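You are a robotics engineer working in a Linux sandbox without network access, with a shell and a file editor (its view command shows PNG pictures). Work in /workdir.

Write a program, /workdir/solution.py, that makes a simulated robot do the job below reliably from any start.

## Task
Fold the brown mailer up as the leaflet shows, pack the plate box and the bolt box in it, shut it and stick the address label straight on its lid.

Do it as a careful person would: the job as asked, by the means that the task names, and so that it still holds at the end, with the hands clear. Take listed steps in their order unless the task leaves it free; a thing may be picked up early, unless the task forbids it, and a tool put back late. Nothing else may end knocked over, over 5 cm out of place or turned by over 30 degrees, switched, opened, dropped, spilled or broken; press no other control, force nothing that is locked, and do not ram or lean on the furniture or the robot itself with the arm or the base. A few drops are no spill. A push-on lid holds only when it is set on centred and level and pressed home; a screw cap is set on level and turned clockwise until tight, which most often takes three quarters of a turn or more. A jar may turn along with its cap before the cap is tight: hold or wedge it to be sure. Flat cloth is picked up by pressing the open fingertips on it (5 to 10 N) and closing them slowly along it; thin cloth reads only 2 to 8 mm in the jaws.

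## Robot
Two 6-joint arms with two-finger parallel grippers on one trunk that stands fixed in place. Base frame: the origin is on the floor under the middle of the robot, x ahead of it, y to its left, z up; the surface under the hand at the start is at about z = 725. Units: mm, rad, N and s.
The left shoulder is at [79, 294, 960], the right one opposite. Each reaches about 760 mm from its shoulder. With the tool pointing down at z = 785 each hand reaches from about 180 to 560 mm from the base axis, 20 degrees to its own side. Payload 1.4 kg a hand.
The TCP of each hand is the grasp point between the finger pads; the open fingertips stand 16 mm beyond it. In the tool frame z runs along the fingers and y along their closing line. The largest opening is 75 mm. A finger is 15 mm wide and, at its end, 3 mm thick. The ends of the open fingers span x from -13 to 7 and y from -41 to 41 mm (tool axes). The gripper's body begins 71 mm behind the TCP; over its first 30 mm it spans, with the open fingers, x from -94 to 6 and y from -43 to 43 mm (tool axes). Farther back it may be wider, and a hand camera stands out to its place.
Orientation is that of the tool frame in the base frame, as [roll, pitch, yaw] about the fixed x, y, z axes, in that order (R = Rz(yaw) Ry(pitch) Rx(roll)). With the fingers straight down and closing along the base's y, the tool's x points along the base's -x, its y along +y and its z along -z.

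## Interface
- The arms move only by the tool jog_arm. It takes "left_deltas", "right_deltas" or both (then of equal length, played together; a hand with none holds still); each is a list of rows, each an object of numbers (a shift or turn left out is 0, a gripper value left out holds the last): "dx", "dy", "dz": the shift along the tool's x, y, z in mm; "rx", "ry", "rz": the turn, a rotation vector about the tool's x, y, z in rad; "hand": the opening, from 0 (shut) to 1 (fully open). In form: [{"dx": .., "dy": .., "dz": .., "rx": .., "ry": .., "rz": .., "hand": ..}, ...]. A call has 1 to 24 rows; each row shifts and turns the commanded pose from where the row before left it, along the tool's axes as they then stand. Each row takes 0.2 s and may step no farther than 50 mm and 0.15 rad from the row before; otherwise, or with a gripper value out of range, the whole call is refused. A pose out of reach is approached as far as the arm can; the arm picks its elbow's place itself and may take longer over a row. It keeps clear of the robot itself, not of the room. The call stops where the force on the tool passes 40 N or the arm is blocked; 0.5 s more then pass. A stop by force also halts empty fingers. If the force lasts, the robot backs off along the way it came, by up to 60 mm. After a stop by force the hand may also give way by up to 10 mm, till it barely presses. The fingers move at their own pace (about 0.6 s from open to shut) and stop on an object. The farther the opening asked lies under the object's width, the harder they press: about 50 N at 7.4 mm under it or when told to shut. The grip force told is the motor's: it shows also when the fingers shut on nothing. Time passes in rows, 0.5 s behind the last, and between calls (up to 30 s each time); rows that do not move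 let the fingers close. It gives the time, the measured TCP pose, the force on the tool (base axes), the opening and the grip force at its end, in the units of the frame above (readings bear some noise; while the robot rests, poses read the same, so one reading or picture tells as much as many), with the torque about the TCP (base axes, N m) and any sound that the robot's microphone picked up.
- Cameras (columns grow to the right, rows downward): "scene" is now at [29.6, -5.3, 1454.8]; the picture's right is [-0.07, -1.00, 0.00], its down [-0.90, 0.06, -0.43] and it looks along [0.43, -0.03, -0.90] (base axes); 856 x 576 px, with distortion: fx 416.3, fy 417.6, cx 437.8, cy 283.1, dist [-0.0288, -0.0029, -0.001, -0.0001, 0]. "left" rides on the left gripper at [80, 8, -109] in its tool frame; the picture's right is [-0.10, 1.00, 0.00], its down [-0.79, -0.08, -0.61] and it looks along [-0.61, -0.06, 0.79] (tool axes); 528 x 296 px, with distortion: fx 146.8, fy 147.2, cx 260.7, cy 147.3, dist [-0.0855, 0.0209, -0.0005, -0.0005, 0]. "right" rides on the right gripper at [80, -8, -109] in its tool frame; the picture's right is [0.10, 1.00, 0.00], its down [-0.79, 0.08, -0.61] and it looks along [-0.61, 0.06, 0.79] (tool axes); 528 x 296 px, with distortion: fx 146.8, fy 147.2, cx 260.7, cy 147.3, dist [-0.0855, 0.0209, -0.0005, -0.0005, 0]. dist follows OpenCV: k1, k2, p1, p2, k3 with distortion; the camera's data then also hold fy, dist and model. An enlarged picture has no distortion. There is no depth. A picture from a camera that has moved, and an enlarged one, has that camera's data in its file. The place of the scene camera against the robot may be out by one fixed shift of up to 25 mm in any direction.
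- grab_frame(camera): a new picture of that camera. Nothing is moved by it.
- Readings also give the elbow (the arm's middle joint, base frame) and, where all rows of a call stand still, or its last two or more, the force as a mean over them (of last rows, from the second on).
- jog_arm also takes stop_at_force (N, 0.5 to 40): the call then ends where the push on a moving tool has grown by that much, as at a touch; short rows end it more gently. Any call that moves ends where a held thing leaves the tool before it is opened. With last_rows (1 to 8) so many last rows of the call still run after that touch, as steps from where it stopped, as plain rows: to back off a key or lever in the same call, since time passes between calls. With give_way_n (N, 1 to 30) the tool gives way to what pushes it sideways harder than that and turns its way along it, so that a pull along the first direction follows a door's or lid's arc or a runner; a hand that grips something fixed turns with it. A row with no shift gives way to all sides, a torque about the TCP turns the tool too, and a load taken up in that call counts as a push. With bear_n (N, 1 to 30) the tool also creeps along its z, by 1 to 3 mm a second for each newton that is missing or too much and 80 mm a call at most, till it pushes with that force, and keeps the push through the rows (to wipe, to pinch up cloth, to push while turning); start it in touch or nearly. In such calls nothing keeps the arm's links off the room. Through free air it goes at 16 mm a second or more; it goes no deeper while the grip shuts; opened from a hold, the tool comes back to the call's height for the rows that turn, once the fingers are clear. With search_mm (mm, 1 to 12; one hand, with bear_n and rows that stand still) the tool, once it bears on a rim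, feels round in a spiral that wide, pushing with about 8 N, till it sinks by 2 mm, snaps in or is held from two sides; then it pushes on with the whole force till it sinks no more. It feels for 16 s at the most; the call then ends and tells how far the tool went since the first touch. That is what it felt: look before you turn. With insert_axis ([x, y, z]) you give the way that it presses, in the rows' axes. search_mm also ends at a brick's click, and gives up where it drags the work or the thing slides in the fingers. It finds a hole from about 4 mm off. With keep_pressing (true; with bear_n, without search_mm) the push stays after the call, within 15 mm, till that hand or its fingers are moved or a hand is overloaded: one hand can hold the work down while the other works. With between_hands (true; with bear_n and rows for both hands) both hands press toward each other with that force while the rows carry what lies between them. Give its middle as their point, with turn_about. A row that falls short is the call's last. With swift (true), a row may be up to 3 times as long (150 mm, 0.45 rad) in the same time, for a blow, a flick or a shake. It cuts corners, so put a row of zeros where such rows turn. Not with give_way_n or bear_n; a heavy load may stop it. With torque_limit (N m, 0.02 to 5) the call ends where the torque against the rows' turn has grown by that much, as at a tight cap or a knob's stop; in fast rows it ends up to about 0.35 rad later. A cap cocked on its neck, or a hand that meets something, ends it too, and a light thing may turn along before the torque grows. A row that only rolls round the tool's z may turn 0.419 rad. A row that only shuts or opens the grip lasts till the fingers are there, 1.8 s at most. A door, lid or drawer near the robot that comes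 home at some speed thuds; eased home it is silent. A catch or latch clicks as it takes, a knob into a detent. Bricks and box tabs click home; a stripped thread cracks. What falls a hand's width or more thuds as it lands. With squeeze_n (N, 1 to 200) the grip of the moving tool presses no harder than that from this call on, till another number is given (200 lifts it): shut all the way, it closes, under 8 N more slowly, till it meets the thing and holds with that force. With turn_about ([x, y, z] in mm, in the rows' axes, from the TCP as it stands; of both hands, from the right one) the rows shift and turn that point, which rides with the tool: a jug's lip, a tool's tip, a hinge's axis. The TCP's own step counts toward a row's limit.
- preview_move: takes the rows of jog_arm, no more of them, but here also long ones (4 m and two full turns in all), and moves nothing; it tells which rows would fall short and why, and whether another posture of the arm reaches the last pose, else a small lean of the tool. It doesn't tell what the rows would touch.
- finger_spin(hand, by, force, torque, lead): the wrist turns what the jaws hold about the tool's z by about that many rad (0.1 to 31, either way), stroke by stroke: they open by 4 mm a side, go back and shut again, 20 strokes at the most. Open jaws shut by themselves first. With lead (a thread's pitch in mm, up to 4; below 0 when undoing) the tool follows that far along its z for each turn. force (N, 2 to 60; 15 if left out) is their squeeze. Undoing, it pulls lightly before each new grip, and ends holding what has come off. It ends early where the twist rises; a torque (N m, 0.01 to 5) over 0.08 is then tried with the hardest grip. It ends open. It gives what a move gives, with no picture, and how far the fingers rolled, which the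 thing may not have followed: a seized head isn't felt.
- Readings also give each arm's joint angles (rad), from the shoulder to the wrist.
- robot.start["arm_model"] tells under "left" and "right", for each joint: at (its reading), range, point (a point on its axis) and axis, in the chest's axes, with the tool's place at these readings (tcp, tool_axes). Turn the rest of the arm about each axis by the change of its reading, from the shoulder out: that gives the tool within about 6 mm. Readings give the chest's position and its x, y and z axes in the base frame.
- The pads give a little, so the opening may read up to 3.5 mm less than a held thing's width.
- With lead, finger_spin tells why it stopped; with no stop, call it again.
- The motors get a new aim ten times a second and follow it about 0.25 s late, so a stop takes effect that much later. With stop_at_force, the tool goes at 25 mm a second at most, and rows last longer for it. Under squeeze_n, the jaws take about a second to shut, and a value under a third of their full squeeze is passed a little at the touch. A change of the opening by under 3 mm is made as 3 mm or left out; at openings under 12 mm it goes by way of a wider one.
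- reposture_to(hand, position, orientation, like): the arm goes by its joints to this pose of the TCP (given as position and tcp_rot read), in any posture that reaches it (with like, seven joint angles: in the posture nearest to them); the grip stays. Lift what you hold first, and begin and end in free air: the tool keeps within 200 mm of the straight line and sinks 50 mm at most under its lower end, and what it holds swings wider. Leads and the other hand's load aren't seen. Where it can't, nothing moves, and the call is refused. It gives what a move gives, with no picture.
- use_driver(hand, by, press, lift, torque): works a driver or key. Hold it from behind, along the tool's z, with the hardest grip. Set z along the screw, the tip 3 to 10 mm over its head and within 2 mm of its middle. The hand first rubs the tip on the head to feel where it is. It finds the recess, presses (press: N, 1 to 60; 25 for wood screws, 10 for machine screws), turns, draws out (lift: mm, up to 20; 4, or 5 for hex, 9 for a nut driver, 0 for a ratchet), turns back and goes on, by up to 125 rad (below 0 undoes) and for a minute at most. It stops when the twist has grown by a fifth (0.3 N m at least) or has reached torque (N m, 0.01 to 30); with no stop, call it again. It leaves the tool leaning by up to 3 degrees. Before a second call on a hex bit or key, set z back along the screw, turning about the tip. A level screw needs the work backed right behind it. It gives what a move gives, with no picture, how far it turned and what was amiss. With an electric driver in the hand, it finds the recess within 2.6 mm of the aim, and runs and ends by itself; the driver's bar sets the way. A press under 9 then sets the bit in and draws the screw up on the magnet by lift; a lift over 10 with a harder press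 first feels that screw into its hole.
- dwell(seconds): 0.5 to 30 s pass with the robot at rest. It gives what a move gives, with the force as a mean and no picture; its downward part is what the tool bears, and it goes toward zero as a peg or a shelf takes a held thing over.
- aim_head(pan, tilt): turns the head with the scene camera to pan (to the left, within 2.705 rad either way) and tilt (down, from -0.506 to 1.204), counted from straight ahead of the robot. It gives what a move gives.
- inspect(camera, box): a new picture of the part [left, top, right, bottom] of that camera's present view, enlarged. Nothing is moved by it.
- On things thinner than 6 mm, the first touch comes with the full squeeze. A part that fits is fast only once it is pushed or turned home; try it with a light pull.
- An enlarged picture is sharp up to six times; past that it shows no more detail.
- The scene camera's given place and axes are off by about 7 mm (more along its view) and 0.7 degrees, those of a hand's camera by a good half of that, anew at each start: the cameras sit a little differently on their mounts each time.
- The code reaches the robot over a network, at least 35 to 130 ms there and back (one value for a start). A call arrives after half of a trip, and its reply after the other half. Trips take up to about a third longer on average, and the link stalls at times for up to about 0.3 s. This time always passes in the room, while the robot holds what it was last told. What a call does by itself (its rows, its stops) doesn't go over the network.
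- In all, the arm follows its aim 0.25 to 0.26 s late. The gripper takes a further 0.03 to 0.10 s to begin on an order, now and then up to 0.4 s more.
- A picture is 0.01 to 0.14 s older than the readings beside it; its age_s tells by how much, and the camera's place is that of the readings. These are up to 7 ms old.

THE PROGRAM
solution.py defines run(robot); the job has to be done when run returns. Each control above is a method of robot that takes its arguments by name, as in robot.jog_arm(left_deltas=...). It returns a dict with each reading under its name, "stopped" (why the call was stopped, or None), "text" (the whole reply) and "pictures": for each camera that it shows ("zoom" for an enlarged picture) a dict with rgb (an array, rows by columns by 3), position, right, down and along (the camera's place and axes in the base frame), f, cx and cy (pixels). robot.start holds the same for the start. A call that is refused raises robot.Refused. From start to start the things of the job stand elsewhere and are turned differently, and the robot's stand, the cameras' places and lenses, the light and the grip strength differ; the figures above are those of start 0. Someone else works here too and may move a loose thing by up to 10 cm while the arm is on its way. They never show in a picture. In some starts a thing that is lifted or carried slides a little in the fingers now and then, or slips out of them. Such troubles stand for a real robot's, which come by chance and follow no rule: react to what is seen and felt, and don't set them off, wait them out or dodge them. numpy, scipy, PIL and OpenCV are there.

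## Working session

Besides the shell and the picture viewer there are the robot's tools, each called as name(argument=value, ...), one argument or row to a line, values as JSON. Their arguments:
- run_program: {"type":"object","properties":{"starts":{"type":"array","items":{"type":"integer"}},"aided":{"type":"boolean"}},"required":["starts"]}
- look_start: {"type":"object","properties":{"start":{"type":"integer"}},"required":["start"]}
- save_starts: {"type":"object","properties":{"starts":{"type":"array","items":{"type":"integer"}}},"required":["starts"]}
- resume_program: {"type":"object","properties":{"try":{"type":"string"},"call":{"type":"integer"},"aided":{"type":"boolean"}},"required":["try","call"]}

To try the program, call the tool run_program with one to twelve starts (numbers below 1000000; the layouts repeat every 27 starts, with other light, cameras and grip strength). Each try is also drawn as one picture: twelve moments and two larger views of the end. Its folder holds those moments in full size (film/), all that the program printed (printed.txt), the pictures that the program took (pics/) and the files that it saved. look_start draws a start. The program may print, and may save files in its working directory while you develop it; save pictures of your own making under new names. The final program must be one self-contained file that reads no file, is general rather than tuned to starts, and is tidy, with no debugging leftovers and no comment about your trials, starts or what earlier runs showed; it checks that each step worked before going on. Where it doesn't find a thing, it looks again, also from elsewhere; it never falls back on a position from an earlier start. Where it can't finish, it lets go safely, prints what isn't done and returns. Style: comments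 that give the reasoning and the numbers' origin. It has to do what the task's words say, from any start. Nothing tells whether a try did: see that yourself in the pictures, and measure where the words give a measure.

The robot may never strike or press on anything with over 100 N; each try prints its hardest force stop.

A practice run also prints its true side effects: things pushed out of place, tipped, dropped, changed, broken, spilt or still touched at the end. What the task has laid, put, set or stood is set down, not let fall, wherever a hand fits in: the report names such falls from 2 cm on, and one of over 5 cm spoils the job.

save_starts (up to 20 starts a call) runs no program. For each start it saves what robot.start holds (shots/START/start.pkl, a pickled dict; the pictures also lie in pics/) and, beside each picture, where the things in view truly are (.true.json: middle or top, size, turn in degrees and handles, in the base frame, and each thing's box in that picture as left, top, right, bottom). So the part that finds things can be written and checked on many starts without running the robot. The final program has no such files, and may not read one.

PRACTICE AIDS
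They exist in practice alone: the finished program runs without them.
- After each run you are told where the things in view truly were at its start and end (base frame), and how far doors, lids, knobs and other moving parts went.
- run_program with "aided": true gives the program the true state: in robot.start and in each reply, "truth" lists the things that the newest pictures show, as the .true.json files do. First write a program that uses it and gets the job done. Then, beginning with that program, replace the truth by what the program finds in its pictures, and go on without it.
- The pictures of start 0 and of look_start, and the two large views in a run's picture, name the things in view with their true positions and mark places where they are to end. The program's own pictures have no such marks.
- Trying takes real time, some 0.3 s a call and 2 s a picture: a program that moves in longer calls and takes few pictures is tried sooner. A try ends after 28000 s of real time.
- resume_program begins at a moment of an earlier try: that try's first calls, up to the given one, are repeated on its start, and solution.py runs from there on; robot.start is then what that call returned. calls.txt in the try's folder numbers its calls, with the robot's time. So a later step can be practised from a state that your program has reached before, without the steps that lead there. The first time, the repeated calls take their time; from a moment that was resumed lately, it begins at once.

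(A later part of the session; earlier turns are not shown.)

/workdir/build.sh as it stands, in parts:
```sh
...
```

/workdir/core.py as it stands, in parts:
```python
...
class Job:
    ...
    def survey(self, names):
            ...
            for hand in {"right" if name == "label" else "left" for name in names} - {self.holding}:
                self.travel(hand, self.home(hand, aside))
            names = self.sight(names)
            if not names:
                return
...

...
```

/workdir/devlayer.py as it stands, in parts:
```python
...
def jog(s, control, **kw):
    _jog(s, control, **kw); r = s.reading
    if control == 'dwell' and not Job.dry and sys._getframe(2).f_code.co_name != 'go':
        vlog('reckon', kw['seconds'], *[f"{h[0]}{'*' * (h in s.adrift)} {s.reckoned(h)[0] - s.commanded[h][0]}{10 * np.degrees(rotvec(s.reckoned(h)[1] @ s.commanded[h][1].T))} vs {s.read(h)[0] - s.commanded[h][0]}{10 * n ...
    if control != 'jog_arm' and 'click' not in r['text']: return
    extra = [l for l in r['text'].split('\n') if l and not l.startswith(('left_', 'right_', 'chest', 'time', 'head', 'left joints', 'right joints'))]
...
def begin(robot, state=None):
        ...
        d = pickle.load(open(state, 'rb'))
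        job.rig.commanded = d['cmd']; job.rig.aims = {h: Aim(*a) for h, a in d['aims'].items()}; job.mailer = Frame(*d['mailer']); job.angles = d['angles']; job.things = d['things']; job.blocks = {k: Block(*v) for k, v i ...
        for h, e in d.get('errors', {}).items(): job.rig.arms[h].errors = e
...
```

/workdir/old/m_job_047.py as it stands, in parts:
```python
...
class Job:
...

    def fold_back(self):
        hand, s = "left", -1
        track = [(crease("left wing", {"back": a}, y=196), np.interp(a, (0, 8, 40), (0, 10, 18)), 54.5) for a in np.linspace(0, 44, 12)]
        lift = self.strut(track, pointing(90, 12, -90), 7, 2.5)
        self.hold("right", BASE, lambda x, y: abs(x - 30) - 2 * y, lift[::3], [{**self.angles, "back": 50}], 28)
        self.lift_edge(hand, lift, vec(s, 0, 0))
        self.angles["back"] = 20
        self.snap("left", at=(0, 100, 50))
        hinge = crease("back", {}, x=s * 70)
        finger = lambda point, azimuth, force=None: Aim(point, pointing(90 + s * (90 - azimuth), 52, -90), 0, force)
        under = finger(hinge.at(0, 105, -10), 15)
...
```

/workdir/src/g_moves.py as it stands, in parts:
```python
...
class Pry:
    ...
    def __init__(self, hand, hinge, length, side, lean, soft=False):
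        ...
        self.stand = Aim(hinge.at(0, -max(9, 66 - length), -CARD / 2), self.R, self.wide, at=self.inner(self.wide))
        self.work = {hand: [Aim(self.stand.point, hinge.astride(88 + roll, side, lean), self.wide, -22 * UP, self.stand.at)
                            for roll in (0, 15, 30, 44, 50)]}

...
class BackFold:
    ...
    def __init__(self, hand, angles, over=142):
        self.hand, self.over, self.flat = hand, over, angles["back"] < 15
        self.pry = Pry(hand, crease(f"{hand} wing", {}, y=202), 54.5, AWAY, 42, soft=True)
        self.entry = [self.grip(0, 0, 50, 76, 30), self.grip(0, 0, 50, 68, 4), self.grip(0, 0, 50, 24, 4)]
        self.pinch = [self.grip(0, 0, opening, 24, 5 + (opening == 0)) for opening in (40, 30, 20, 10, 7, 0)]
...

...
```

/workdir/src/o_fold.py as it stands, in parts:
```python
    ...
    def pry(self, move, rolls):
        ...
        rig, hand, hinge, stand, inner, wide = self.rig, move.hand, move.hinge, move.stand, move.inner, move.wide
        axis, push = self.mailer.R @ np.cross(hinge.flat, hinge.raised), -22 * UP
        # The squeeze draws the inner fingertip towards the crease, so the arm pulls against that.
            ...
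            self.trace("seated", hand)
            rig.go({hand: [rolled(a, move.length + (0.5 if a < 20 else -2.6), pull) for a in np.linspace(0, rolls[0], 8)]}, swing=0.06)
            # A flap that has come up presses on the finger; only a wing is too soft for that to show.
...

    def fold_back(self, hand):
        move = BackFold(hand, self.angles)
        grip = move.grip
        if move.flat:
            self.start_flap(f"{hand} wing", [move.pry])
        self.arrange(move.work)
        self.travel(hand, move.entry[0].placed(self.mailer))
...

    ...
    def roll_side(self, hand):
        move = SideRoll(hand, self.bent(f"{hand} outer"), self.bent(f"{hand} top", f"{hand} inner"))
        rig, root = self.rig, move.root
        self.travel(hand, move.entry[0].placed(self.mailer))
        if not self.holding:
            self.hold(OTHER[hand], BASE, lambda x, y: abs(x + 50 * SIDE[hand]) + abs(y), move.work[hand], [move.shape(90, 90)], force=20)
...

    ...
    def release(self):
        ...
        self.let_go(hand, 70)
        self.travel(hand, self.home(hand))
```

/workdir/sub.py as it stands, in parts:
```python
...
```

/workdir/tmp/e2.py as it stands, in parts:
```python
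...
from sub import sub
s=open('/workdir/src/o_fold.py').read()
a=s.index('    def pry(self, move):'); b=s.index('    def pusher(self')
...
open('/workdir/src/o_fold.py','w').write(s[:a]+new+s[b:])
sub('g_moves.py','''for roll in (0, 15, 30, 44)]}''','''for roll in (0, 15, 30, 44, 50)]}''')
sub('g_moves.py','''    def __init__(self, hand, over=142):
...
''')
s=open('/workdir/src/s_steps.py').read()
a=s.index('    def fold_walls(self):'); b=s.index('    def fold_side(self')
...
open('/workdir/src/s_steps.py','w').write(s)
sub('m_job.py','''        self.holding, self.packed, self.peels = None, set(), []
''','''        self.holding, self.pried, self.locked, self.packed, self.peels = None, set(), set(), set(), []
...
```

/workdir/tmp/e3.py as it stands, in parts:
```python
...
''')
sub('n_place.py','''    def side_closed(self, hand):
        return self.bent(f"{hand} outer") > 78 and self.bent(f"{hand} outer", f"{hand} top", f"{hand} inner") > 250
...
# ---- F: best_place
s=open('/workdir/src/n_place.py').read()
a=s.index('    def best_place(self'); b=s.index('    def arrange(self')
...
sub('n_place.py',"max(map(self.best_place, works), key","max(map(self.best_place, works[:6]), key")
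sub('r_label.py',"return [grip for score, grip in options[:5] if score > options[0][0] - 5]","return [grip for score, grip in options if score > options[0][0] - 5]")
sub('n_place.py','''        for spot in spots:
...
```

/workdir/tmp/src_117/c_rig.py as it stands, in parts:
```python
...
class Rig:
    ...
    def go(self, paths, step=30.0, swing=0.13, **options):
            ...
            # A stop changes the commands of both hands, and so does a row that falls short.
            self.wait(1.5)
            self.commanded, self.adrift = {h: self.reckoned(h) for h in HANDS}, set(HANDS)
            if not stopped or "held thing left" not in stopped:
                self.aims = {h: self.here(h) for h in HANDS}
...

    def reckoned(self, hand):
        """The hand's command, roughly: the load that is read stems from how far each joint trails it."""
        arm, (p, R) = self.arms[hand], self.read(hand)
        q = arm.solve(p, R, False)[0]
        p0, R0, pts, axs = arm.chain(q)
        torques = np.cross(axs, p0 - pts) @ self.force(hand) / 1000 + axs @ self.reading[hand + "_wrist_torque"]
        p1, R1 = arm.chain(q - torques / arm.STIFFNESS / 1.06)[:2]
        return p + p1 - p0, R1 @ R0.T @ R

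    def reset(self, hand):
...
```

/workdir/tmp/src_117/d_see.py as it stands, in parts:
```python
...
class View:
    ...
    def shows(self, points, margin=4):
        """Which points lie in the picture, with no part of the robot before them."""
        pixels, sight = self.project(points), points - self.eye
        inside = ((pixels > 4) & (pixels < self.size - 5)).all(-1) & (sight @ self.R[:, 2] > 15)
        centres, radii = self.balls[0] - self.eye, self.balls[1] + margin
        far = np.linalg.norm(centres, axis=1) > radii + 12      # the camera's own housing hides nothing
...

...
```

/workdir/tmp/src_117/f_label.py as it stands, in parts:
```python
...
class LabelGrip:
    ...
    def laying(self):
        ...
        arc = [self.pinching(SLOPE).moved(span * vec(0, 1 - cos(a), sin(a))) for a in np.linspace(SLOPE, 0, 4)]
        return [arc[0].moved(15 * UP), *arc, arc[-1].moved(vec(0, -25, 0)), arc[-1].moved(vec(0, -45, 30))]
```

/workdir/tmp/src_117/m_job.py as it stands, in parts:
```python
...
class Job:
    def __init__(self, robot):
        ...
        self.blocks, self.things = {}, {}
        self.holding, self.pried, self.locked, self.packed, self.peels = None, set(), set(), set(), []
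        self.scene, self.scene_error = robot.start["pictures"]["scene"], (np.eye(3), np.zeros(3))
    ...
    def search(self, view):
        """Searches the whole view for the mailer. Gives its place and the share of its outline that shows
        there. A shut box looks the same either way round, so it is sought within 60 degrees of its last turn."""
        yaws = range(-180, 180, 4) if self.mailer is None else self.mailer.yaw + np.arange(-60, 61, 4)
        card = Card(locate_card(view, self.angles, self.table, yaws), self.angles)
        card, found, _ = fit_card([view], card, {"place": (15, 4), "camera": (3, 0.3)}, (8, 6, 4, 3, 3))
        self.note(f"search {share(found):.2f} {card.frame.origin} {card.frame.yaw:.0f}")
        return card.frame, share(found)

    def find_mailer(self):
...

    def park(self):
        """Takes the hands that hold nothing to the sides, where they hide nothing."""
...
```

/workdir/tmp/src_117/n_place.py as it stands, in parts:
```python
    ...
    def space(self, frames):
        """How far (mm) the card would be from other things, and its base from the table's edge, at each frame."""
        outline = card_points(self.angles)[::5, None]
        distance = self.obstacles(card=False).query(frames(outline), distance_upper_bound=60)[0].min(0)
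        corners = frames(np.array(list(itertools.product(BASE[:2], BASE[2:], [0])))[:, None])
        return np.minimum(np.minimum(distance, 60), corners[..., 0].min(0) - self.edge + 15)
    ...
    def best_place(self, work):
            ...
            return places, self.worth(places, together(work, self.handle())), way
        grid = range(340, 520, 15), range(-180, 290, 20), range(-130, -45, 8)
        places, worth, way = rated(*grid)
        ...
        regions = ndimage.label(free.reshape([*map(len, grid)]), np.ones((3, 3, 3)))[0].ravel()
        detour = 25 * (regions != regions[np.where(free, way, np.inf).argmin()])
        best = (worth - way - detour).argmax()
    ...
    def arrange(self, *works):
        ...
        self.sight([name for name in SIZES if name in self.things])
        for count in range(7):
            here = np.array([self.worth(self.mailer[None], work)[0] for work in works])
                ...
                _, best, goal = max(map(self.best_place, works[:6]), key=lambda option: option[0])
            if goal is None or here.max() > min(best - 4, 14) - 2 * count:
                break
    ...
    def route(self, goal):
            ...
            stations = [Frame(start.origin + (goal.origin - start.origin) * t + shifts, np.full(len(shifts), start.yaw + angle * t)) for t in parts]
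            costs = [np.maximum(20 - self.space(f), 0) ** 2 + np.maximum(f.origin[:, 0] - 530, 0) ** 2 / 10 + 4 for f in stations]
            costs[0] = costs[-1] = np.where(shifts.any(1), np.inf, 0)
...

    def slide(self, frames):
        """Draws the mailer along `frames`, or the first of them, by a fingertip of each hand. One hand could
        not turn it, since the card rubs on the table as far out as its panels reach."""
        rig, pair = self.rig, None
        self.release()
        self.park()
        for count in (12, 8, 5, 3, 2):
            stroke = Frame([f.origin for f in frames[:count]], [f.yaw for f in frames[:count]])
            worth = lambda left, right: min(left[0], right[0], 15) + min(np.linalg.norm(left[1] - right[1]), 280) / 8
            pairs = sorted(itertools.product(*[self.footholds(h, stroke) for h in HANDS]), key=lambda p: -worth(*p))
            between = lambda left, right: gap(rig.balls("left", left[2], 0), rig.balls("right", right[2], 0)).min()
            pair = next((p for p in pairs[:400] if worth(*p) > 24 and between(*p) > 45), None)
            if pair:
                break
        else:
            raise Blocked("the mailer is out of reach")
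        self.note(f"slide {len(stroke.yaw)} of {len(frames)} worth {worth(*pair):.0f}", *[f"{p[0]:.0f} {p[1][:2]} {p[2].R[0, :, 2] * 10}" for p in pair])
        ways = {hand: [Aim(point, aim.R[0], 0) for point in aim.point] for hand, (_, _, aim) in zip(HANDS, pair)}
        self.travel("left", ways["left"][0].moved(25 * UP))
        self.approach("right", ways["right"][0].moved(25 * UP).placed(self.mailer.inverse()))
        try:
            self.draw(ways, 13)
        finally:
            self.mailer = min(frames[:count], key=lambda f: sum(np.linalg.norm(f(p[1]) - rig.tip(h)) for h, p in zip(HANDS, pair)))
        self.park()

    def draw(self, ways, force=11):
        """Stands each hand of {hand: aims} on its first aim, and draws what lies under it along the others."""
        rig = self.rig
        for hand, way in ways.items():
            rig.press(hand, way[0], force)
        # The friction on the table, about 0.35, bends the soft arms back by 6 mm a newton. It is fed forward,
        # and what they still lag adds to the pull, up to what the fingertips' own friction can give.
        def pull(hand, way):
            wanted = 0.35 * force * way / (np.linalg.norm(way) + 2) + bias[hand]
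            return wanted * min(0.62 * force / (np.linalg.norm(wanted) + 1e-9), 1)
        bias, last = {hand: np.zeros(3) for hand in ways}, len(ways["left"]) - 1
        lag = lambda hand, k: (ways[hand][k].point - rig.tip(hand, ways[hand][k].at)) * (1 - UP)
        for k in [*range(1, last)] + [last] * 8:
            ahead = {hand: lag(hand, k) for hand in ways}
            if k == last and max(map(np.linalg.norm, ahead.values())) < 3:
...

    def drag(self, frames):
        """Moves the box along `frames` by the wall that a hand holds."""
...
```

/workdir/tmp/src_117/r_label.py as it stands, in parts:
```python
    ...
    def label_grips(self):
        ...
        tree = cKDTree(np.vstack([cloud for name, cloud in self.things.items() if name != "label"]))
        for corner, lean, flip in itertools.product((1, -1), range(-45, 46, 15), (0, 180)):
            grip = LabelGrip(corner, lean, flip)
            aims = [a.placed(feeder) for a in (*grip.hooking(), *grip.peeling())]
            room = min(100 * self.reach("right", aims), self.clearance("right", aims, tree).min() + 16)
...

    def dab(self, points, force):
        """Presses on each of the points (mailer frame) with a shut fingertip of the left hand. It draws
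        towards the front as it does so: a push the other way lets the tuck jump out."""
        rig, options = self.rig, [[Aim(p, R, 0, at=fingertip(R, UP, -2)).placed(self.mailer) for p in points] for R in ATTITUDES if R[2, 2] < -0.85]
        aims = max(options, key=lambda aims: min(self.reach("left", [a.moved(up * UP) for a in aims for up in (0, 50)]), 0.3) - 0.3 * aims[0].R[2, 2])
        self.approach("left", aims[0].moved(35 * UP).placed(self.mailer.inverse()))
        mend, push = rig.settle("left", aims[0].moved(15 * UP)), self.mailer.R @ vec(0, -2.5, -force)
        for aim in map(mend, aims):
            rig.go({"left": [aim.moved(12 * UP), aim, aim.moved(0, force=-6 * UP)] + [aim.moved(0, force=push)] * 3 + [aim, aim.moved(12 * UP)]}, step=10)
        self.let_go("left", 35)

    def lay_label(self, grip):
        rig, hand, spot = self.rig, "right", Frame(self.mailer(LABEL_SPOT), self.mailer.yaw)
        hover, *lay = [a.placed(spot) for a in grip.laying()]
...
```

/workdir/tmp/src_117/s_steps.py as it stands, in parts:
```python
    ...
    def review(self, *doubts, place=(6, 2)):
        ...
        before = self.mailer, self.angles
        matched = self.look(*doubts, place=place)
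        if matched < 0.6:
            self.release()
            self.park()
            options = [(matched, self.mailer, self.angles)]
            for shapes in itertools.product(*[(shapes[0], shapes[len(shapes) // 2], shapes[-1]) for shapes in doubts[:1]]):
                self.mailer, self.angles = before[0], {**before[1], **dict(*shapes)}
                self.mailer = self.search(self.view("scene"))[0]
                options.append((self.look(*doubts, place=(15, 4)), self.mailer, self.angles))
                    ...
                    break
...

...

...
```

```bash
cd /workdir && for s in 22 1 17 19 0 9; do echo "--- $s"; grep -E "label grips|lay_label|held \[.*\] \[.*\] share .* |sight label|BLOCKED the label|label.*RETRY" runs/117_start$s/verbose.txt | cut -c1-150 | tail -14; done
```

```text
--- 22
 sight label scene [365 -344 800] -82.7 local [302 -118 75] -13.9
 sight label scene [361 -331 800] -83.6 local [290 -123 75] -14.1
 label grips 12:-1/-15/180 12:-1/-15/0 12:1/15/180 12:-1/-30/180 12:-1/-30/0 12:1/30/180
 label grips 12:-1/-15/0 12:-1/-15/180 12:1/15/180 12:-1/-30/180 12:-1/-30/0 12:1/30/180
 held [38 -12 -3] [-53 -28 -10] share 0.97 0.85
1603s lay_label:2376 r e[3 1 4] F[-0 -1 -1] w0/54 
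1606s lay_label:2378 r e[1 4 16] F[0 -2 4] w0/54 
1607s lay_label:2380 r e[1 6 16] F[1 -2 3] w20/0 
1610s lay_label:2382 r e[1 2 1] F[-1 1 -1] w20/0 
--- 1
 sight label scene [339 -323 800] -92.0 local [346 89 75] 14.8
 sight label scene [329 -323 800] -91.8 local [347 84 75] 15.0
 label grips 12:-1/-15/0 12:-1/-15/180 12:1/15/0 12:1/15/180 12:-1/-30/0 12:1/30/180
 label grips 12:-1/-15/0 12:-1/-15/180 12:1/15/0 12:1/15/180 12:-1/-30/0 12:1/30/180
 held [27 -34 2] [-68 -30 21] share 0.86 0.75
2227s lay_label:2376 r e[1 -1 2] F[-0 1 1] w0/51 
2230s lay_label:2378 r e[1 -1 4] F[-1 0 0] w0/52 
2231s lay_label:2380 r e[0 -1 5] F[1 0 0] w20/0 
2235s lay_label:2382 r e[1 -1 0] F[-0 0 -1] w20/0 
--- 17
 label grips 12:1/15/180 12:1/15/0 12:1/30/0 12:1/30/180 11:-1/0/0 11:1/0/180
 label grips 12:1/15/180 12:1/15/0 12:1/30/0 12:1/30/180 11:-1/0/0 11:1/0/0
 BLOCKED the label is not on the lid: the label does not peel
 sight label scene [551 -390 800] -128.0 local [433 -6 75] -55.2
== 1490s label on the lid RETRY
 label grips 11:-1/0/0 10:-1/15/0 10:-1/30/180 10:-1/30/0 9:-1/45/0 6:1/15/0
 BLOCKED the label is not on the lid: the label does not peel
== 1523s label on the lid RETRY
 label grips 6:1/15/0 6:1/15/180 6:1/30/180 6:1/30/0 5:-1/0/0 5:1/0/0
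 held [ 6 100 2] [-28 -16 -43] share 1.00 0.89
1555s lay_label:2376 r e[-4 -3 -2] F[-1 -1 -0] w0/58 
1559s lay_label:2378 r e[-3 1 13] F[1 -2 4] w0/57 
1560s lay_label:2380 r e[-4 2 14] F[-0 -1 3] w20/0 
1563s lay_label:2382 r e[-2 -0 -1] F[0 1 -2] w20/0 
--- 19
 sight label scene [602 -419 800] -92.9 local [367 179 75] -8.8
 sight label scene [597 -405 800] -92.2 local [355 164 75] -8.8
 label grips 12:-1/-15/0 12:-1/-15/180 12:1/15/0 12:-1/-30/0 12:-1/-30/180 11:-1/0/180
 label grips 12:-1/-15/0 12:-1/-15/180 12:1/15/0 12:-1/-30/0 12:-1/-30/180 11:-1/0/0
 BLOCKED the label is not on the lid: the label does not peel
== 1432s label on the lid RETRY
 label grips 12:-1/-15/0 12:-1/-15/180 12:-1/-30/0 12:-1/-30/180 11:-1/0/0 11:-1/0/180
 held [ 6 -34 -4] [-68 47 5] share 0.95 0.82
1464s lay_label:2376 r e[1 -0 -1] F[1 -1 1] w0/47 
1467s lay_label:2378 r e[-2 3 5] F[1 -1 2] w0/47 
1469s lay_label:2380 r e[-2 1 0] F[0 -0 -1] w20/0 
1472s lay_label:2382 r e[-0 3 -1] F[-0 0 -1] w20/0 
 sight label scene [449 -45 789] -69.8 local [5 -1 64] -0.1
--- 0
 sight label scene [464 -443 800] -102.4 local [355 -180 75] -47.5
 sight label scene [453 -441 800] -102.1 local [349 -186 75] -47.3
 label grips 12:-1/-15/0 12:-1/-15/180 12:1/15/0 12:1/15/180 12:-1/-30/0 12:-1/-30/180
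 label grips 12:-1/-15/0 12:-1/-15/180 12:1/15/0 12:1/15/180 12:-1/-30/0 12:-1/-30/180
 held [31 -16 -13] [-58 -38 -42] share 0.98 0.85
1616s lay_label:2376 r e[1 0 0] F[-1 -0 -1] w0/50 
1619s lay_label:2378 r e[2 2 3] F[2 -2 3] w0/50 
1620s lay_label:2380 r e[2 0 -1] F[-0 -1 0] w20/0 
1623s lay_label:2382 r e[1 2 -2] F[-0 0 -2] w20/0 
 sight label scene [411 17 789] -80.7 local [5 -4 64] 0.1
--- 9
 sight label scene [344 -460 800] -78.1 local [-347 73 75] 23.6
 sight label scene [351 -466 800] -78.0 local [-342 78 75] 23.7
 label grips 12:-1/-15/180 12:1/15/180 12:-1/-30/0 12:-1/-30/180 11:-1/0/180 11:1/0/180
 label grips 12:-1/-15/180 12:1/15/180 12:-1/-30/0 12:-1/-30/180 11:-1/0/180 11:1/0/180
 held [22 29 -7] [-23 -12 -23] share 1.00 0.87
1957s lay_label:2376 r e[-0 2 1] F[0 -1 2] w0/48 
1960s lay_label:2378 r e[-0 3 7] F[2 -2 4] w0/49 
1962s lay_label:2380 r e[0 2 1] F[-1 -0 0] w20/0 
1965s lay_label:2382 r e[0 3 -1] F[-1 -0 -2] w20/0 
 sight label scene [428 18 789] -75.5 local [5 -2 64] -0.4
```

```bash
cd /workdir && cat > tmp/e1.py <<'EOF'
from sub import sub
# pry numbers
sub('o_fold.py', 'np.cross(hinge.flat, hinge.raised), -22 * UP', 'np.cross(hinge.flat, hinge.raised), -20 * UP')
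sub('o_fold.py', 'np.linspace(0, rolls[0], 8)]}, swing=0.06)', 'np.linspace(0, rolls[0], 8)]}, swing=0.05)')
sub('g_moves.py', 'self.wide, -22 * UP, self.stand.at)', 'self.wide, -20 * UP, self.stand.at)')
# 1 memory
sub('d_see.py', '''before them."""
        pixels, sight''', '''before them."""
        if len(points) > 8000:
            return np.concatenate([self.shows(part, margin) for part in np.array_split(points, len(points) // 4000)])
        pixels, sight''')
# 2 reckon
sub('c_rig.py', '''            self.wait(1.5)
            self.commanded, self.adrift = {h: self.reckoned(h) for h in HANDS}, set(HANDS)
''', '''            self.reckon()
''')
sub('c_rig.py', '''    def reckoned(self, hand):
        """The hand's command, roughly: the load that is read stems from how far each joint trails it."""
        arm, (p, R) = self.arms[hand], self.read(hand)
        q = arm.solve(p, R, False)[0]
        p0, R0, pts, axs = arm.chain(q)
        torques = np.cross(axs, p0 - pts) @ self.force(hand) / 1000 + axs @ self.reading[hand + "_wrist_torque"]
        p1, R1 = arm.chain(q - torques / arm.STIFFNESS / 1.06)[:2]
        return p + p1 - p0, R1 @ R0.T @ R
''', '''    def reckon(self):
        """Works out the hands' commands, roughly: the load that is read stems from how far each joint trails
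        them. A newton of noise makes 6 mm, so several readings are taken."""
        loads = []
        for seconds in [1.5] + [0.5] * 9:
            self.wait(seconds)
            loads.append([(self.force(hand), self.reading[hand + "_wrist_torque"]) for hand in HANDS])
        for hand, (force, torque) in zip(HANDS, np.mean(loads, 0)):
            arm, (p, R) = self.arms[hand], self.read(hand)
            q = arm.solve(p, R, False)[0]
            p0, R0, pts, axs = arm.chain(q)
            torques = np.cross(axs, p0 - pts) @ force / 1000 + axs @ torque
            p1, R1 = arm.chain(q - torques / arm.STIFFNESS / 1.06)[:2]
            self.commanded[hand] = p + p1 - p0, R1 @ R0.T @ R
        self.adrift = set(HANDS)
''')
s = open('devlayer.py').read()
a = s.index("    if control == 'dwell' and not Job.dry"); b = s.index("    if control != 'jog_arm' and 'click'")
open('devlayer.py', 'w').write(s[:a] + s[b:])
# 3 search
sub('m_job.py', '''        """Searches the whole view for the mailer. Gives its place and the share of its outline that shows
        there. A shut box looks the same either way round, so it is sought within 60 degrees of its last turn."""
        yaws = range(-180, 180, 4) if self.mailer is None else self.mailer.yaw + np.arange(-60, 61, 4)
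        card = Card(locate_card(view, self.angles, self.table, yaws), self.angles)
        card, found, _ = fit_card([view], card, {"place": (15, 4), "camera": (3, 0.3)}, (8, 6, 4, 3, 3))
        self.note(f"search {share(found):.2f} {card.frame.origin} {card.frame.yaw:.0f}")
        return card.frame, share(found)
''', '''        """Searches the whole view for the mailer, first within 60 degrees of its last turn; a shut box only
        there, as it looks the same either way round. Gives its place and the share of its outline that shows."""
        turns = [] if self.mailer is None else [self.mailer.yaw + np.arange(-60, 61, 4)]
        best = None, -1
        for yaws in turns + [range(-180, 180, 4)] * int(self.bent("lid") < 45):
            card = Card(locate_card(view, self.angles, self.table, yaws), self.angles)
            card, found, _ = fit_card([view], card, {"place": (15, 4), "camera": (3, 0.3)}, (8, 6, 4, 3, 3))
            self.note(f"search {share(found):.2f} {card.frame.origin} {card.frame.yaw:.0f}")
            best = max(best, (card.frame, share(found)), key=lambda option: option[1])
            if best[1] > 0.5:
                break
        return best
''')
sub('s_steps.py', '''        matched = self.look(*doubts, place=place)
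        if matched < 0.6:
            self.release()
            self.park()
            options = [(matched, self.mailer, self.angles)]
            for shapes in itertools.product(*[(shapes[0], shapes[len(shapes) // 2], shapes[-1]) for shapes in doubts[:1]]):
                self.mailer, self.angles = before[0], {**before[1], **dict(*shapes)}
                self.mailer = self.search(self.view("scene"))[0]
                options.append((self.look(*doubts, place=(15, 4)), self.mailer, self.angles))
                if options[-1][0] > 0.7:
                    break
            _, self.mailer, self.angles = max(options, key=lambda option: option[0])
''', '''        options = [(self.look(*doubts, place=place), self.mailer, self.angles)]
        # Some 60 % or more of the outline are found where the mailer is, and 10 % by chance.
        for aside, enough in ((400, 0.6), (560, 0.35)):
            if max(option[0] for option in options) > enough:
                break
            self.release()
            self.park(aside)
            for shapes in itertools.product(*[(shapes[0], shapes[len(shapes) // 2], shapes[-1]) for shapes in doubts[:1]]):
                self.mailer, self.angles = before[0], {**before[1], **dict(*shapes)}
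                self.mailer = self.search(self.view("scene"))[0]
                options.append((self.look(*doubts, place=(15, 4)), self.mailer, self.angles))
                if options[-1][0] > 0.7:
                    break
        matched, self.mailer, self.angles = max(options, key=lambda option: option[0])
        if matched < 0.35:
            raise GiveUp("the mailer is not to be seen")
''')
sub('m_job.py', '''    def park(self):''', '''    def park(self, aside=400):''')
sub('m_job.py', '''                self.travel(hand, self.home(hand))

    def travel''', '''                self.travel(hand, self.home(hand, aside))

    def travel''')
sub('n_place.py', '''        """How far (mm) the card would be from other things, and its base from the table's edge, at each frame."""
        outline = card_points(self.angles)[::5, None]
        distance = self.obstacles(card=False).query(frames(outline), distance_upper_bound=60)[0].min(0)
''', '''        """How far (mm) the card would be from other things and from the robot's trunk, and its base from
        the table's edge, at each frame."""
        outline = frames(card_points(self.angles)[::5, None])
        distance = np.minimum(self.obstacles(card=False).query(outline, distance_upper_bound=60)[0], outline[..., 0] - 110).min(0)
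''')
sub('n_place.py', 'for count in (12, 8, 5, 3, 2):', 'for count in (7, 5, 3, 2):')
sub('n_place.py', 'for count in range(7):', 'for count in range(12):')
sub('n_place.py', 'min(best - 4, 14) - 2 * count', 'min(best - 4, 14) - count')
# 6
sub('n_place.py', 'range(-180, 290, 20)', 'range(-180, 350, 20)')
sub('n_place.py', 'detour = 25 *', 'detour = 60 *')
sub('n_place.py', '''np.maximum(f.origin[:, 0] - 530, 0) ** 2 / 10 + 4 for f in stations]''', '''np.maximum(10 - self.rate(f, self.handle()), 0) ** 2 / 3 + 4 for f in stations]''')
sub('s_steps.py', '''        self.arrange(together(move.work, move.ear, self.handle() or move.stand))
''', '''        ears = together(move.ear, self.handle() or move.stand)
        self.arrange(together(ears, move.work) if self.best_place(together(ears, move.work))[1] > 5 else ears)
''')
sub('o_fold.py', '''        rig, root = self.rig, move.root
        self.travel''', '''        rig, root = self.rig, move.root
        self.arrange(together(move.work, self.handle() or move.stand))
        self.travel''')
# 5 back fold
sub('g_moves.py', '''        self.pry = Pry(hand, crease(f"{hand} wing", {}, y=202), 54.5, AWAY, 42, soft=True)
''', '''        self.pries = [Pry(hand, crease(f"{hand} wing", {}, y=y), 54.5, AWAY, lean, soft=True) for y, lean in ((202, 42), (188, 46), (202, 30))]
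''')
sub('o_fold.py', '''    def fold_back(self, hand):
        move = BackFold(hand, self.angles)
        grip = move.grip
        if move.flat:
            self.start_flap(f"{hand} wing", [move.pry])
''', '''    def fold_back(self):
        def score(move):
            pry = max(self.best_place(pry.work)[0] for pry in move.pries) if move.flat else np.inf
            return min(pry, self.best_place(move.work)[0]) - 6 * self.tried.count(move.hand)
        move = max((BackFold(hand, self.angles) for hand in HANDS), key=score)
        hand, grip = move.hand, move.grip
        self.tried.append(hand)
        if move.flat:
            self.start_flap(f"{hand} wing", move.pries)
''')
sub('s_steps.py', '''        moves = [BackFold(hand, self.angles) for hand in HANDS]
        hand = max(moves, key=lambda move: min(self.best_place(work)[0] for work in (move.pry.work, move.work))).hand
        self.ensure("the back wall does not stand", self.within(66, 110, "back"), lambda: self.fold_back(hand), sweep("back", 0, 100, 10),
                    sweep(f"{hand} wing", -20, 40), *[sweep(f"{side} back ear", -40, 20) for side in HANDS], tries=5)
''', '''        self.ensure("the back wall does not stand", self.within(66, 110, "back"), self.fold_back, sweep("back", 0, 100, 10),
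                    *[sweep(f"{hand} wing", -20, 40) for hand in HANDS], *[sweep(f"{hand} back ear", -40, 20) for hand in HANDS], tries=5)
''')
sub('m_job.py', 'self.packed, self.peels = None', 'self.packed, self.tried = None')
sub('r_label.py', 'self.peels', 'self.tried', 0)
sub('devlayer.py', 'job.peels = []', 'job.tried = []')
EOF
PYTHONPATH=. python3 tmp/e1.py && cat tmp/mem.py | head -30; grep -n "self.commanded" src/c_rig.py
```

```text
import resource, runpy, pickle, numpy as np
print('start',rss())
import cv2, scipy.spatial, scipy.ndimage; print('imports',rss())
m=runpy.run_path('/workdir/core.py'); print('core',rss(), m['ATTITUDES'].shape, m['SWING_COST'].dtype)
class R: start=pickle.load(open('/workdir/shots/25/start.pkl','rb'))
job=m['Job'](R()); print('job',rss())
b=[job.rig.balls(h) for h in m['HANDS']]; b=np.vstack([x[0] for x in b]),np.concatenate([x[1] for x in b])
v=m['View'](R.start['pictures']['scene'],b); job.mailer=job.search(v)[0]; print('search',rss())
job.things['leaflet']=m['locate_leaflet'](v,725); print('leaflet',rss())
v.card=m['Card'](job.mailer,job.angles)
for n in m['SIZES']:
    k=m['locate_thing'](v,n,725+75*(n=='label')); print(n,rss())
    if k is not None: job.remember(n,k)
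job.best_place(m['SideRoll']('left').work); print('best_place',rss())
job.holder('right',m['BASE'],lambda x,y:abs(x)); print('holder',rss())
job.route(m['Frame'](job.mailer.origin+[0,-100,0],100)); print('route',rss())
job.pusher('left',[(np.array([-150,70,30.]),np.array([1.,0,0]),{})]*5); print('pusher',rss())
12:        self.commanded = {h: self.read(h) for h in HANDS}
60:        now, rows = dict(self.commanded), []
87:                self.commanded, rows = rows[:24][-1][1], rows[24:]
113:            self.commanded[hand] = p + p1 - p0, R1 @ R0.T @ R
121:        self.commanded[hand] = pose
```

```bash
cd /workdir && cat > tmp/e2.py <<'EOF'
from sub import sub
s = open('src/n_place.py').read()
a = s.index('    def slide(self, frames):'); b = s.index('    def drag(self, frames):')
s = s[:a] + '''    def slide(self, frames):
        """Draws the mailer along the first few of `frames` by a fingertip of each hand. One hand alone cannot
        steer it, since the card rubs on the table as far out as its panels reach; it can only bring it nearer."""
        rig = self.rig
        self.release()
        self.park()
        worth = lambda left, right: min(left[0], right[0], 15) + min(np.linalg.norm(left[1] - right[1]), 280) / 8
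        between = lambda left, right: gap(rig.balls("left", left[2], 0), rig.balls("right", right[2], 0)).min()
        for count in (7, 5, 3, 2, 4):
            stroke = Frame([f.origin for f in frames[:count]], [f.yaw for f in frames[:count]])
            options = {hand: self.footholds(hand, stroke) for hand in HANDS}
            pairs = sorted(itertools.product(*options.values()), key=lambda p: -worth(*p))
            stands = next((dict(zip(HANDS, p)) for p in pairs[:400] if worth(*p) > 24 and between(*p) > 45), None)
            if stands:
                break
        else:
            singles = [{hand: option} for hand in HANDS for option in options[hand]]
            if not singles:
                raise Blocked("the mailer is out of reach")
            middle = card_points(self.angles).mean(0)
            stands = min(singles, key=lambda single: sum(np.linalg.norm(spot - middle) for _, spot, _ in single.values()))
        self.note(f"slide {len(stroke.yaw)} of {len(frames)}", *[f"{h} {p[0]:.0f} {p[1][:2]} {p[2].R[0, :, 2] * 10}" for h, p in stands.items()])
        ways = {hand: [Aim(point, aim.R[0], 0) for point in aim.point] for hand, (_, _, aim) in stands.items()}
        for hand, way in ways.items():
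            self.approach(hand, way[0].moved(25 * UP).placed(self.mailer.inverse()))
        try:
            self.draw(ways, 13)
        finally:
            self.mailer = min(frames[:count], key=lambda f: sum(np.linalg.norm(f(spot) - rig.tip(hand)) for hand, (_, spot, _) in stands.items()))
        self.park()

    def draw(self, ways, force=11):
        """Stands each hand of {hand: aims} on its first aim, and draws what lies under it along the others."""
        rig, bias, plans = self.rig, {hand: np.zeros(3) for hand in ways}, {}
        heading = lambda way: way / (np.linalg.norm(way) + 2)
        for hand, way in ways.items():
            rig.press(hand, way[0], force)
            # The joints' play takes up about 8 mm before a fingertip moves.
            plan = [(two.moved(8 * heading(two.point - one.point)), heading(two.point - one.point)) for one, two in zip(way, way[1:])]
            plans[hand] = plan + plan[-1:] * 7

        # The friction on the table, about 0.35, bends the soft arms back by 6 mm a newton. It is fed forward,
        # and what they still lag adds to the pull, up to what the fingertips' own friction can give.
        def pulling(hand, aim):
            pull = 0.35 * force * heading(lag(hand, aim)) + bias[hand]
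            return aim.moved(0, force=pull * min(0.62 * force / (np.linalg.norm(pull) + 1e-9), 1) - force * UP)
        lag = lambda hand, aim: (aim.point - rig.tip(hand, aim.at)) * (1 - UP)
        for stage in zip(*plans.values()):
            rig.go({hand: pulling(hand, aim) for hand, (aim, _) in zip(ways, stage)}, step=12)
            for hand, (aim, _) in zip(ways, stage):
                bias[hand] = 0.9 * bias[hand] + 0.15 * lag(hand, aim) * (not self.dry)
            if all(lag(hand, plan[-1][0]) @ plan[-1][1] < 2.5 and step is plan[-1] for step, (hand, plan) in zip(stage, plans.items())):
                break
        self.note("slid", *[f"miss {lag(h, plans[h][-1][0])} bias {bias[h]}" for h in ways])
        # Bent arms would shoot the load on as they lift.
        rest = {hand: rig.here(hand, way[0].at).moved(0, 0) for hand, way in ways.items()}
        rig.go({hand: [aim.moved(0, force=-force * UP), aim, aim.moved(30 * UP)] for hand, aim in rest.items()}, step=15)

''' + s[b:]
open('src/n_place.py', 'w').write(s)

sub('r_label.py', '''        rig, options = self.rig, [[Aim(p, R, 0, at=fingertip(R, UP, -2)).placed(self.mailer) for p in points] for R in ATTITUDES if R[2, 2] < -0.85]
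        aims = max(options, key=lambda aims: min(self.reach("left", [a.moved(up * UP) for a in aims for up in (0, 50)]), 0.3) - 0.3 * aims[0].R[2, 2])
''', '''        rig, tree = self.rig, self.obstacles(card=False)

        def room(aims):
            aims = [aim.moved(up * UP) for aim in aims for up in (0, 50)]
            return min(100 * self.reach("left", aims), 30, self.clearance("left", aims, tree).min() + 20) - 30 * aims[0].R[2, 2]
        aims = max(([Aim(p, R, 0, at=fingertip(R, UP, -2)).placed(self.mailer) for p in points] for R in ATTITUDES if R[2, 2] < -0.85), key=room)
        self.note(f"dab room {room(aims):.0f} {aims[0].R[:, 2] * 10}")
''')
sub('r_label.py', '''        for aim in map(mend, aims):
            rig.go({"left": [aim.moved(12 * UP), aim, aim.moved(0, force=-6 * UP)] + [aim.moved(0, force=push)] * 3 + [aim, aim.moved(12 * UP)]}, step=10)
        self.let_go("left", 35)
''', '''        for aim in map(mend, aims):
            if self.holding:
                self.let_go("left", 12)
            rig.go({"left": [aim.moved(12 * UP), aim, aim.moved(0, force=-6 * UP)] + [aim.moved(0, force=push)] * 3}, step=10)
            self.holding = "left"
''')
sub('r_label.py', '''        """Presses on each of the points (mailer frame) with a shut fingertip of the left hand. It draws
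        towards the front as it does so: a push the other way lets the tuck jump out."""
''', '''        """Presses on each of the points (mailer frame) with a shut fingertip of the left hand, which stays
        on the last. It draws towards the front as it does so: a push the other way lets the tuck jump out."""
''')
open('/dev/null').close()
EOF
PYTHONPATH=. python3 tmp/e2.py; sed -n 55,110p src/r_label.py
```

```text
        self.note(f"dab room {room(aims):.0f} {aims[0].R[:, 2] * 10}")
        self.approach("left", aims[0].moved(35 * UP).placed(self.mailer.inverse()))
        mend, push = rig.settle("left", aims[0].moved(15 * UP)), self.mailer.R @ vec(0, -2.5, -force)
        for aim in map(mend, aims):
            if self.holding:
                self.let_go("left", 12)
            rig.go({"left": [aim.moved(12 * UP), aim, aim.moved(0, force=-6 * UP)] + [aim.moved(0, force=push)] * 3}, step=10)
            self.holding = "left"

    def lay_label(self, grip):
        rig, hand, spot = self.rig, "right", Frame(self.mailer(LABEL_SPOT), self.mailer.yaw)
        hover, *lay = [a.placed(spot) for a in grip.laying()]
        held = grip.held()
        self.carry(hand, held, grip.laying()[0].moved(LABEL_SPOT + 25 * UP))
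        mend = rig.settle(hand, hover)
        p, R = rig.pose(hand)
        block = Block(p + R @ held.centre, R @ held.R, held.size)
        view = self.view("scene", block.points())
        seen, matched, whole = fit_block(view, "label", block, (8, 8, 1, 2, 2, 8))
        self.note(f"held {(seen.centre - block.centre) @ block.R * 10} {np.degrees(rotvec(block.R.T @ seen.R)) * 10} share {matched:.2f} {whole:.2f}")
        self.seen_block(view, seen)
        if whole < 0.3:
            if not self.sight(["label"]) and np.linalg.norm(self.blocks["label"].centre - block.centre) > 100:
                raise Blocked("the label is not in the hand")
            seen = block
        # Slide and turn the hand in the label's plane till the label lies as planned.
        slip = Frame((seen.centre - block.centre) @ block.R * (1 - UP), np.degrees(rotvec(block.R.T @ seen.R))[2])
        undo = Frame(-slip.origin @ slip.R, -slip.yaw)
        aims = [mend(a.placed(undo).placed(spot)) for a in grip.laying() + [grip.pinching(SLOPE, 20)]]
        rig.go({hand: aims[0]})
        self.trace("hover", hand)
        rig.go({hand: aims[1:5]}, step=4)
        self.trace("laid", hand)
        rig.go({hand: [aims[-1]] * 3})
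        self.trace("open", hand)
        rig.go({hand: [aims[-1].moved(a.point - aims[4].point) for a in aims[5:7]]}, step=5)
        self.trace("away", hand)

    def stick_label(self):
        self.survey(["label"])
        grips = self.label_grips()
        grip = grips[self.arrange(*[grip.work for grip in grips])]
        self.take_label(grip)
        self.lay_label(grip)

    def labelled(self):
        self.survey(["label"])
        return self.contains(self.blocks["label"])
```

```bash
cd /workdir && cat > tmp/e3.py <<'EOF'
from sub import sub
sub('r_label.py', '''            if self.holding:
                self.let_go("left", 12)
            rig.go({"left": [aim.moved(12 * UP), aim, aim.moved(0, force=-6 * UP)] + [aim.moved(0, force=push)] * 3}, step=10)
            self.holding = "left"
''', '''            rig.go({"left": [aim.moved(12 * UP), aim, aim.moved(0, force=-6 * UP)] + [aim.moved(0, force=push)] * 3}, step=10)
            meanwhile()
            self.let_go("left", 12)
        self.let_go("left", 25)
''')
sub('r_label.py', '''        """Presses on each of the points (mailer frame) with a shut fingertip of the left hand, which stays
        on the last. It draws towards the front as it does so: a push the other way lets the tuck jump out."""
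''', '''        """Presses on each of the points (mailer frame) with a shut fingertip of the left hand. It draws
        towards the front as it does so: a push the other way lets the tuck jump out."""
''')
sub('r_label.py', 'def dab(self, points, force):', 'def dab(self, points, force, meanwhile=lambda: None):')
sub('r_label.py', '''        rig, hand, spot = self.rig, "right", Frame(self.mailer(LABEL_SPOT), self.mailer.yaw)
        hover, *lay = [a.placed(spot) for a in grip.laying()]
        held = grip.held()
        self.carry(hand, held, grip.laying()[0].moved(LABEL_SPOT + 25 * UP))
        mend = rig.settle(hand, hover)
''', '''        rig, hand, held, hover = self.rig, "right", grip.held(), grip.laying()[0]
        # A label cannot be put back, so the hand follows a box that is moved meanwhile.
        for _ in range(3):
            with contextlib.suppress(Blocked):
                self.carry(hand, held, hover.moved(LABEL_SPOT + 25 * UP))
                break
            self.review(place=(10, 4))
        spot = Frame(self.mailer(LABEL_SPOT), self.mailer.yaw)
        mend = rig.settle(hand, hover.placed(spot))
''')
sub('r_label.py', '''        rig.go({hand: [aims[-1]] * 3})
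        self.trace("open", hand)
        rig.go({hand: [aims[-1].moved(a.point - aims[4].point) for a in aims[5:7]]}, step=5)
        self.trace("away", hand)
''', '''
        def withdraw():
            self.trace("pinned", hand)
            rig.go({hand: [aims[-1]] * 3})
            self.trace("open", hand)
            rig.go({hand: [aims[-1].moved(a.point - aims[4].point) for a in aims[5:-1]]}, step=5)
            self.trace("away", hand)
        # The glue holds on to the finger too, so the other hand pins the label to the lid meanwhile.
        self.dab([LABEL_SPOT + vec(10 * grip.corner, 18, 0)], 11, withdraw)
''')
sub('f_label.py', '''arc[-1].moved(vec(0, -25, 0)), arc[-1].moved(vec(0, -45, 30))]''', '''arc[-1].moved(vec(0, -30, 0)), arc[-1].moved(vec(0, -60, 40))]''')
EOF
PYTHONPATH=. python3 tmp/e3.py; ./build.sh whole.py && python3 tmp/mem.py; cat dryall.sh; cat runs/117_start17/marks.txt | tail -3; (time python3 dry.py 17 'dab|WARN|NEAR|BLOCK|CRASH|slide|arranged|Error') 2>&1 | cut -c1-160 | tail -50
```

```text
start (27, 28)
imports (77, 78)
core (159, 159) (2070, 3, 3) float32
job (160, 160)
search (178, 178)
leaflet (178, 178)
plate box (191, 191)
bolt box (191, 191)
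label (191, 191)
best_place (278, 172)
holder (278, 173)
route (278, 173)
pusher (278, 219)
#!/bin/bash
cd /workdir; cp solution.py tmp/sol_dry.py; mkdir -p tmp/dryout; rm -f tmp/dryout/*
export SOL=/workdir/tmp/sol_dry.py OMP_NUM_THREADS=1 OPENBLAS_NUM_THREADS=1
seq 0 26 | xargs -P ${P:-2} -I{} sh -c "nice python3 dry.py {} '==|WARN|arrange|slide|route|grip|pusher cost|attempt [0-9]{3}|NEAR.*(box|feeder|leaflet)|holder' > tmp/dryout/{}.txt 2>&1"
echo done > tmp/dryout/done
tuck_folded 646
lid_shut 657
label_on_the_lid 681
NEAR hold left left back ear -2 1563
NEAR hold left left wing 5 1563
NEAR hold left left outer -1 1563
NEAR pry right right inner 1 1807
NEAR let_go left back -2 1568
NEAR let_go left lid 0 1568
NEAR let_go left left back ear -2 1568
NEAR let_go left left wing 5 1568
NEAR let_go left left outer -1 1568
NEAR hold left left top -1 1563
NEAR hold left left inner 4 1563
NEAR pry right front 2 1807
NEAR let_go left left top -1 1568
NEAR let_go left left inner 4 1568
NEAR pry right right wing 2 1807
NEAR latch_side left left back ear -5 1998
NEAR latch_side left left outer -4 2006
NEAR latch_side left left top -3 2006
NEAR latch_side left left inner -3 2007
NEAR track right right front ear 4 1783
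NEAR push_flap right right front ear 4 1923
NEAR latch_side right right back ear -5 1998
NEAR latch_side right right outer -3 2006
NEAR latch_side right right top -3 2006
NEAR latch_side right right inner -5 2007
NEAR pick left plate box -4 2175
NEAR pick left bolt box 0 2175
NEAR fold_tuck left tuck -12 2288
NEAR fold_tuck left lid -9 2288
NEAR fold_lid left lid -3 2300
NEAR fold_lid left tuck -6 2309
NEAR track left lid -6 1783
NEAR track left tuck -8 1783
NEAR take_label right label -3 2348
NEAR lay_label right lid -5 2406
NEAR lay_label right tuck -2 2406
NEAR lay_label right right wing 0 2406
NEAR lay_label right right front ear 6 2406
NEAR lay_label right right top 2 2406
NEAR lay_label right right inner 2 2406
NEAR withdraw right lid 3 2411
NEAR withdraw right tuck 0 2411
NEAR withdraw right right front ear 6 2411
NEAR withdraw right right wing 6 2411
NEAR withdraw right right top 2 2411
NEAR withdraw right right inner 2 2411

real	1m40.964s
user	1m38.492s
sys	0m1.395s
```

```bash
cd /workdir && cat > tmp/lg.py <<'EOF'
import runpy, numpy as np
m=runpy.run_path('/workdir/core.py'); globals().update(m)
# true finger hull points (lower+upper), slide corners
def hull(op):
    P=[]
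    for s in (-1,1):
        for t in np.linspace(0,1,20):
            for x0,x1 in ((7,7),(-5,-60)):
                z=16-58*t; x=x0+(x1-x0)*t; th=np.interp(z,(-55,-12,16),(25,7,2.5))
                P+=[(x,s*(op/2+th),z)]
        P+=[(x,s*(op/2+25),-55) for x in np.linspace(7,-94,8)]
    P+=[(x,y,z) for x in np.linspace(6,-94,8) for y in (-43,43) for z in (-71,-101)]
    P+=[(x,y,z) for x in (70,102) for y in (-16,16) for z in (-142,-110)]
    return np.array(P)
for corner in (1,-1):
  for lean in (-45,-30,-15,0,15,30,45):
    out=[]
    for flip in (0,180):
        g=LabelGrip(corner,lean,flip); a=g.laying()[4]
        P=a.tcp+hull(0)@a.R.T+LABEL_SPOT
        far=np.linalg.norm(P-a.point-LABEL_SPOT,axis=1)>20
        on=(abs(P[:,0])<112)&(abs(P[:,1])<66)&far
        out.append(f"lid {P[on,2].min()-64:.0f} table {P[:,2].min():.0f}")
    print(corner,lean,out)
EOF
python3 tmp/lg.py; ./V 117_start17 'label on the lid' 12 | cut -c1-140
```

```text
1 -45 ['lid -35 table 29', 'lid 5 table 59']
1 -30 ['lid -10 table 45', 'lid 7 table 66']
1 -15 ['lid 5 table 60', 'lid 8 table 67']
1 0 ['lid 7 table 67', 'lid 7 table 67']
1 15 ['lid 8 table 67', 'lid 5 table 60']
1 30 ['lid 7 table 66', 'lid -1 table 45']
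1 45 ['lid 5 table 59', 'lid -10 table 29']
-1 -45 ['lid -12 table 29', 'lid 5 table 59']
-1 -30 ['lid -2 table 45', 'lid 7 table 66']
-1 -15 ['lid 5 table 60', 'lid 8 table 67']
-1 0 ['lid 7 table 67', 'lid 7 table 67']
-1 15 ['lid 8 table 67', 'lid 5 table 60']
-1 30 ['lid 7 table 66', 'lid -10 table 45']
-1 45 ['lid 5 table 59', 'lid -35 table 29']
== 1454s label on the lid
 label grips 12:1/15/180 12:1/15/0 12:1/30/0 12:1/30/180 11:-1/0/0 11:1/0/0
 arranged [428 26] -73 worth [23 5 22 22 -81 -24 20 24 15 -51 -19 22 10 19 17]
1467 settle r e[-1 1 2] F[0 1 0] w75/0 
1468 settle r e[-1 1 3] F[1 0 -0] w75/0 
1469 settle r e[-0 1 3] F[-0 0 0] w75/0 
 hover [-26 -41 -4] 0.1 share 1.00 0.96
1473 take_label r e[-1 -0 -1] F[-2 -1 0] w75/0 
1475 take_label r e[-1 1 1] F[0 1 1] w0/58 
1476 take_label r e[-3 -2 -7] F[-0 1 -1] w0/58 
 peel lag [1 -3 -9]
1480 take_label r e[-21 -16 -31] F[-2 -4 -2] w0/56 
```

```bash
cd /workdir && cat > tmp/e4.py <<'EOF'
from sub import sub
sub('r_label.py', '''        for corner, lean, flip in itertools.product((1, -1), range(-45, 46, 15), (0, 180)):
            grip = LabelGrip(corner, lean, flip)
''', '''        # Leaning farther towards their slanted edge, the fingers would stand on the lid before the label lies.
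        for corner, lean, flip in itertools.product((1, -1), range(-15, 46, 15), (0, 180)):
            lean = -lean if flip else lean
            grip = LabelGrip(corner, lean, flip)
''')
sub('r_label.py', '''        self.take_label(grip)
''', '''        self.note("grip", grip.corner, grip.lean, grip.flip)
        self.take_label(grip)
''')
EOF
PYTHONPATH=. python3 tmp/e4.py
cat > exp.py <<'EOF'
@guarded
def run(robot):
    job = begin(robot, '/workdir/runs/117_start%d/label_on_the_lid.pkl' % START); TRACE[0] = 0; SHOW[0] = 0; WATCH[:] = ['address label']
    for corner, lean, flip, x in TRIALS:
        job.survey(["label"])
        grip = LabelGrip(corner, lean, flip); grip.hinge.point[0] = x * corner
        f = Frame(job.blocks['label'].centre, job.blocks['label'].yaw)
        log('TRY', corner, lean, flip, x, f"reach {job.reach('right', [a.placed(f) for a in (*grip.hooking(), *grip.peeling())]):.2f}", f.origin, f'{f.yaw:.0f}')
        grip.peeling = lambda g=grip: [g.pinching(PEEL).moved(vec(0, back, up)) for back, up in ((3, 8), (11, 20), (19, 32), (28, 45), (28, 75))]
        try:
            job.take_label(grip)
        except Blocked as e:
            log('BLOCKED', e); job.snap('no', cam='right'); job.recover(); continue
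        job.snap('peeled', cam='right')
        Job.trace = lambda job, tag, hand: job.snap(tag, at=(0, -20, 64), half=70)
        job.lay_label(LabelGrip(corner, lean, flip) if x == 32 else grip)
        job.park(); job.snap('laid', half=80)
        break
START = 17
TRIALS = [(1, 0, 0, 26), (1, 0, 0, 32), (1, 15, 0, 32), (1, 0, 0, 38), (1, 0, 180, 32), (1, 15, 180, 38)]
EOF
./build.sh exp.py; grep -n "STATE\|def set\|argv" dry.py | head; python3 dry.py 17 'TRY|dab|WARN|BLOCK|CRASH|Error' 2>&1 | tail
```

```text
11:    def set(s,c,w):
32:D='/workdir/tmp/dry'+sys.argv[1]; os.makedirs(D,exist_ok=True); os.chdir(D); os.system('rm -f *'); os.environ['DRY']='1'
33:f=Fake(int(sys.argv[1])); t=time.time()
37:    pat=sys.argv[2] if len(sys.argv)>2 else 'WARN|holder|attempt [0-9][0-9]'; near={}
dry ok 22 calls 53 s; cpu 1.4
TRY 1 0 0 26 reach 0.67 [ 544. -386.  800.] -126
   dab room 60 [  0.   0. -10.]
WARN withdraw:2415 right margin -0.13 cmd -0.11 gap 31
WARN travel:1506 left margin 0.10 cmd 0.08 gap 98
WARN travel:1506 right margin 0.10 cmd 0.04 gap 271
```

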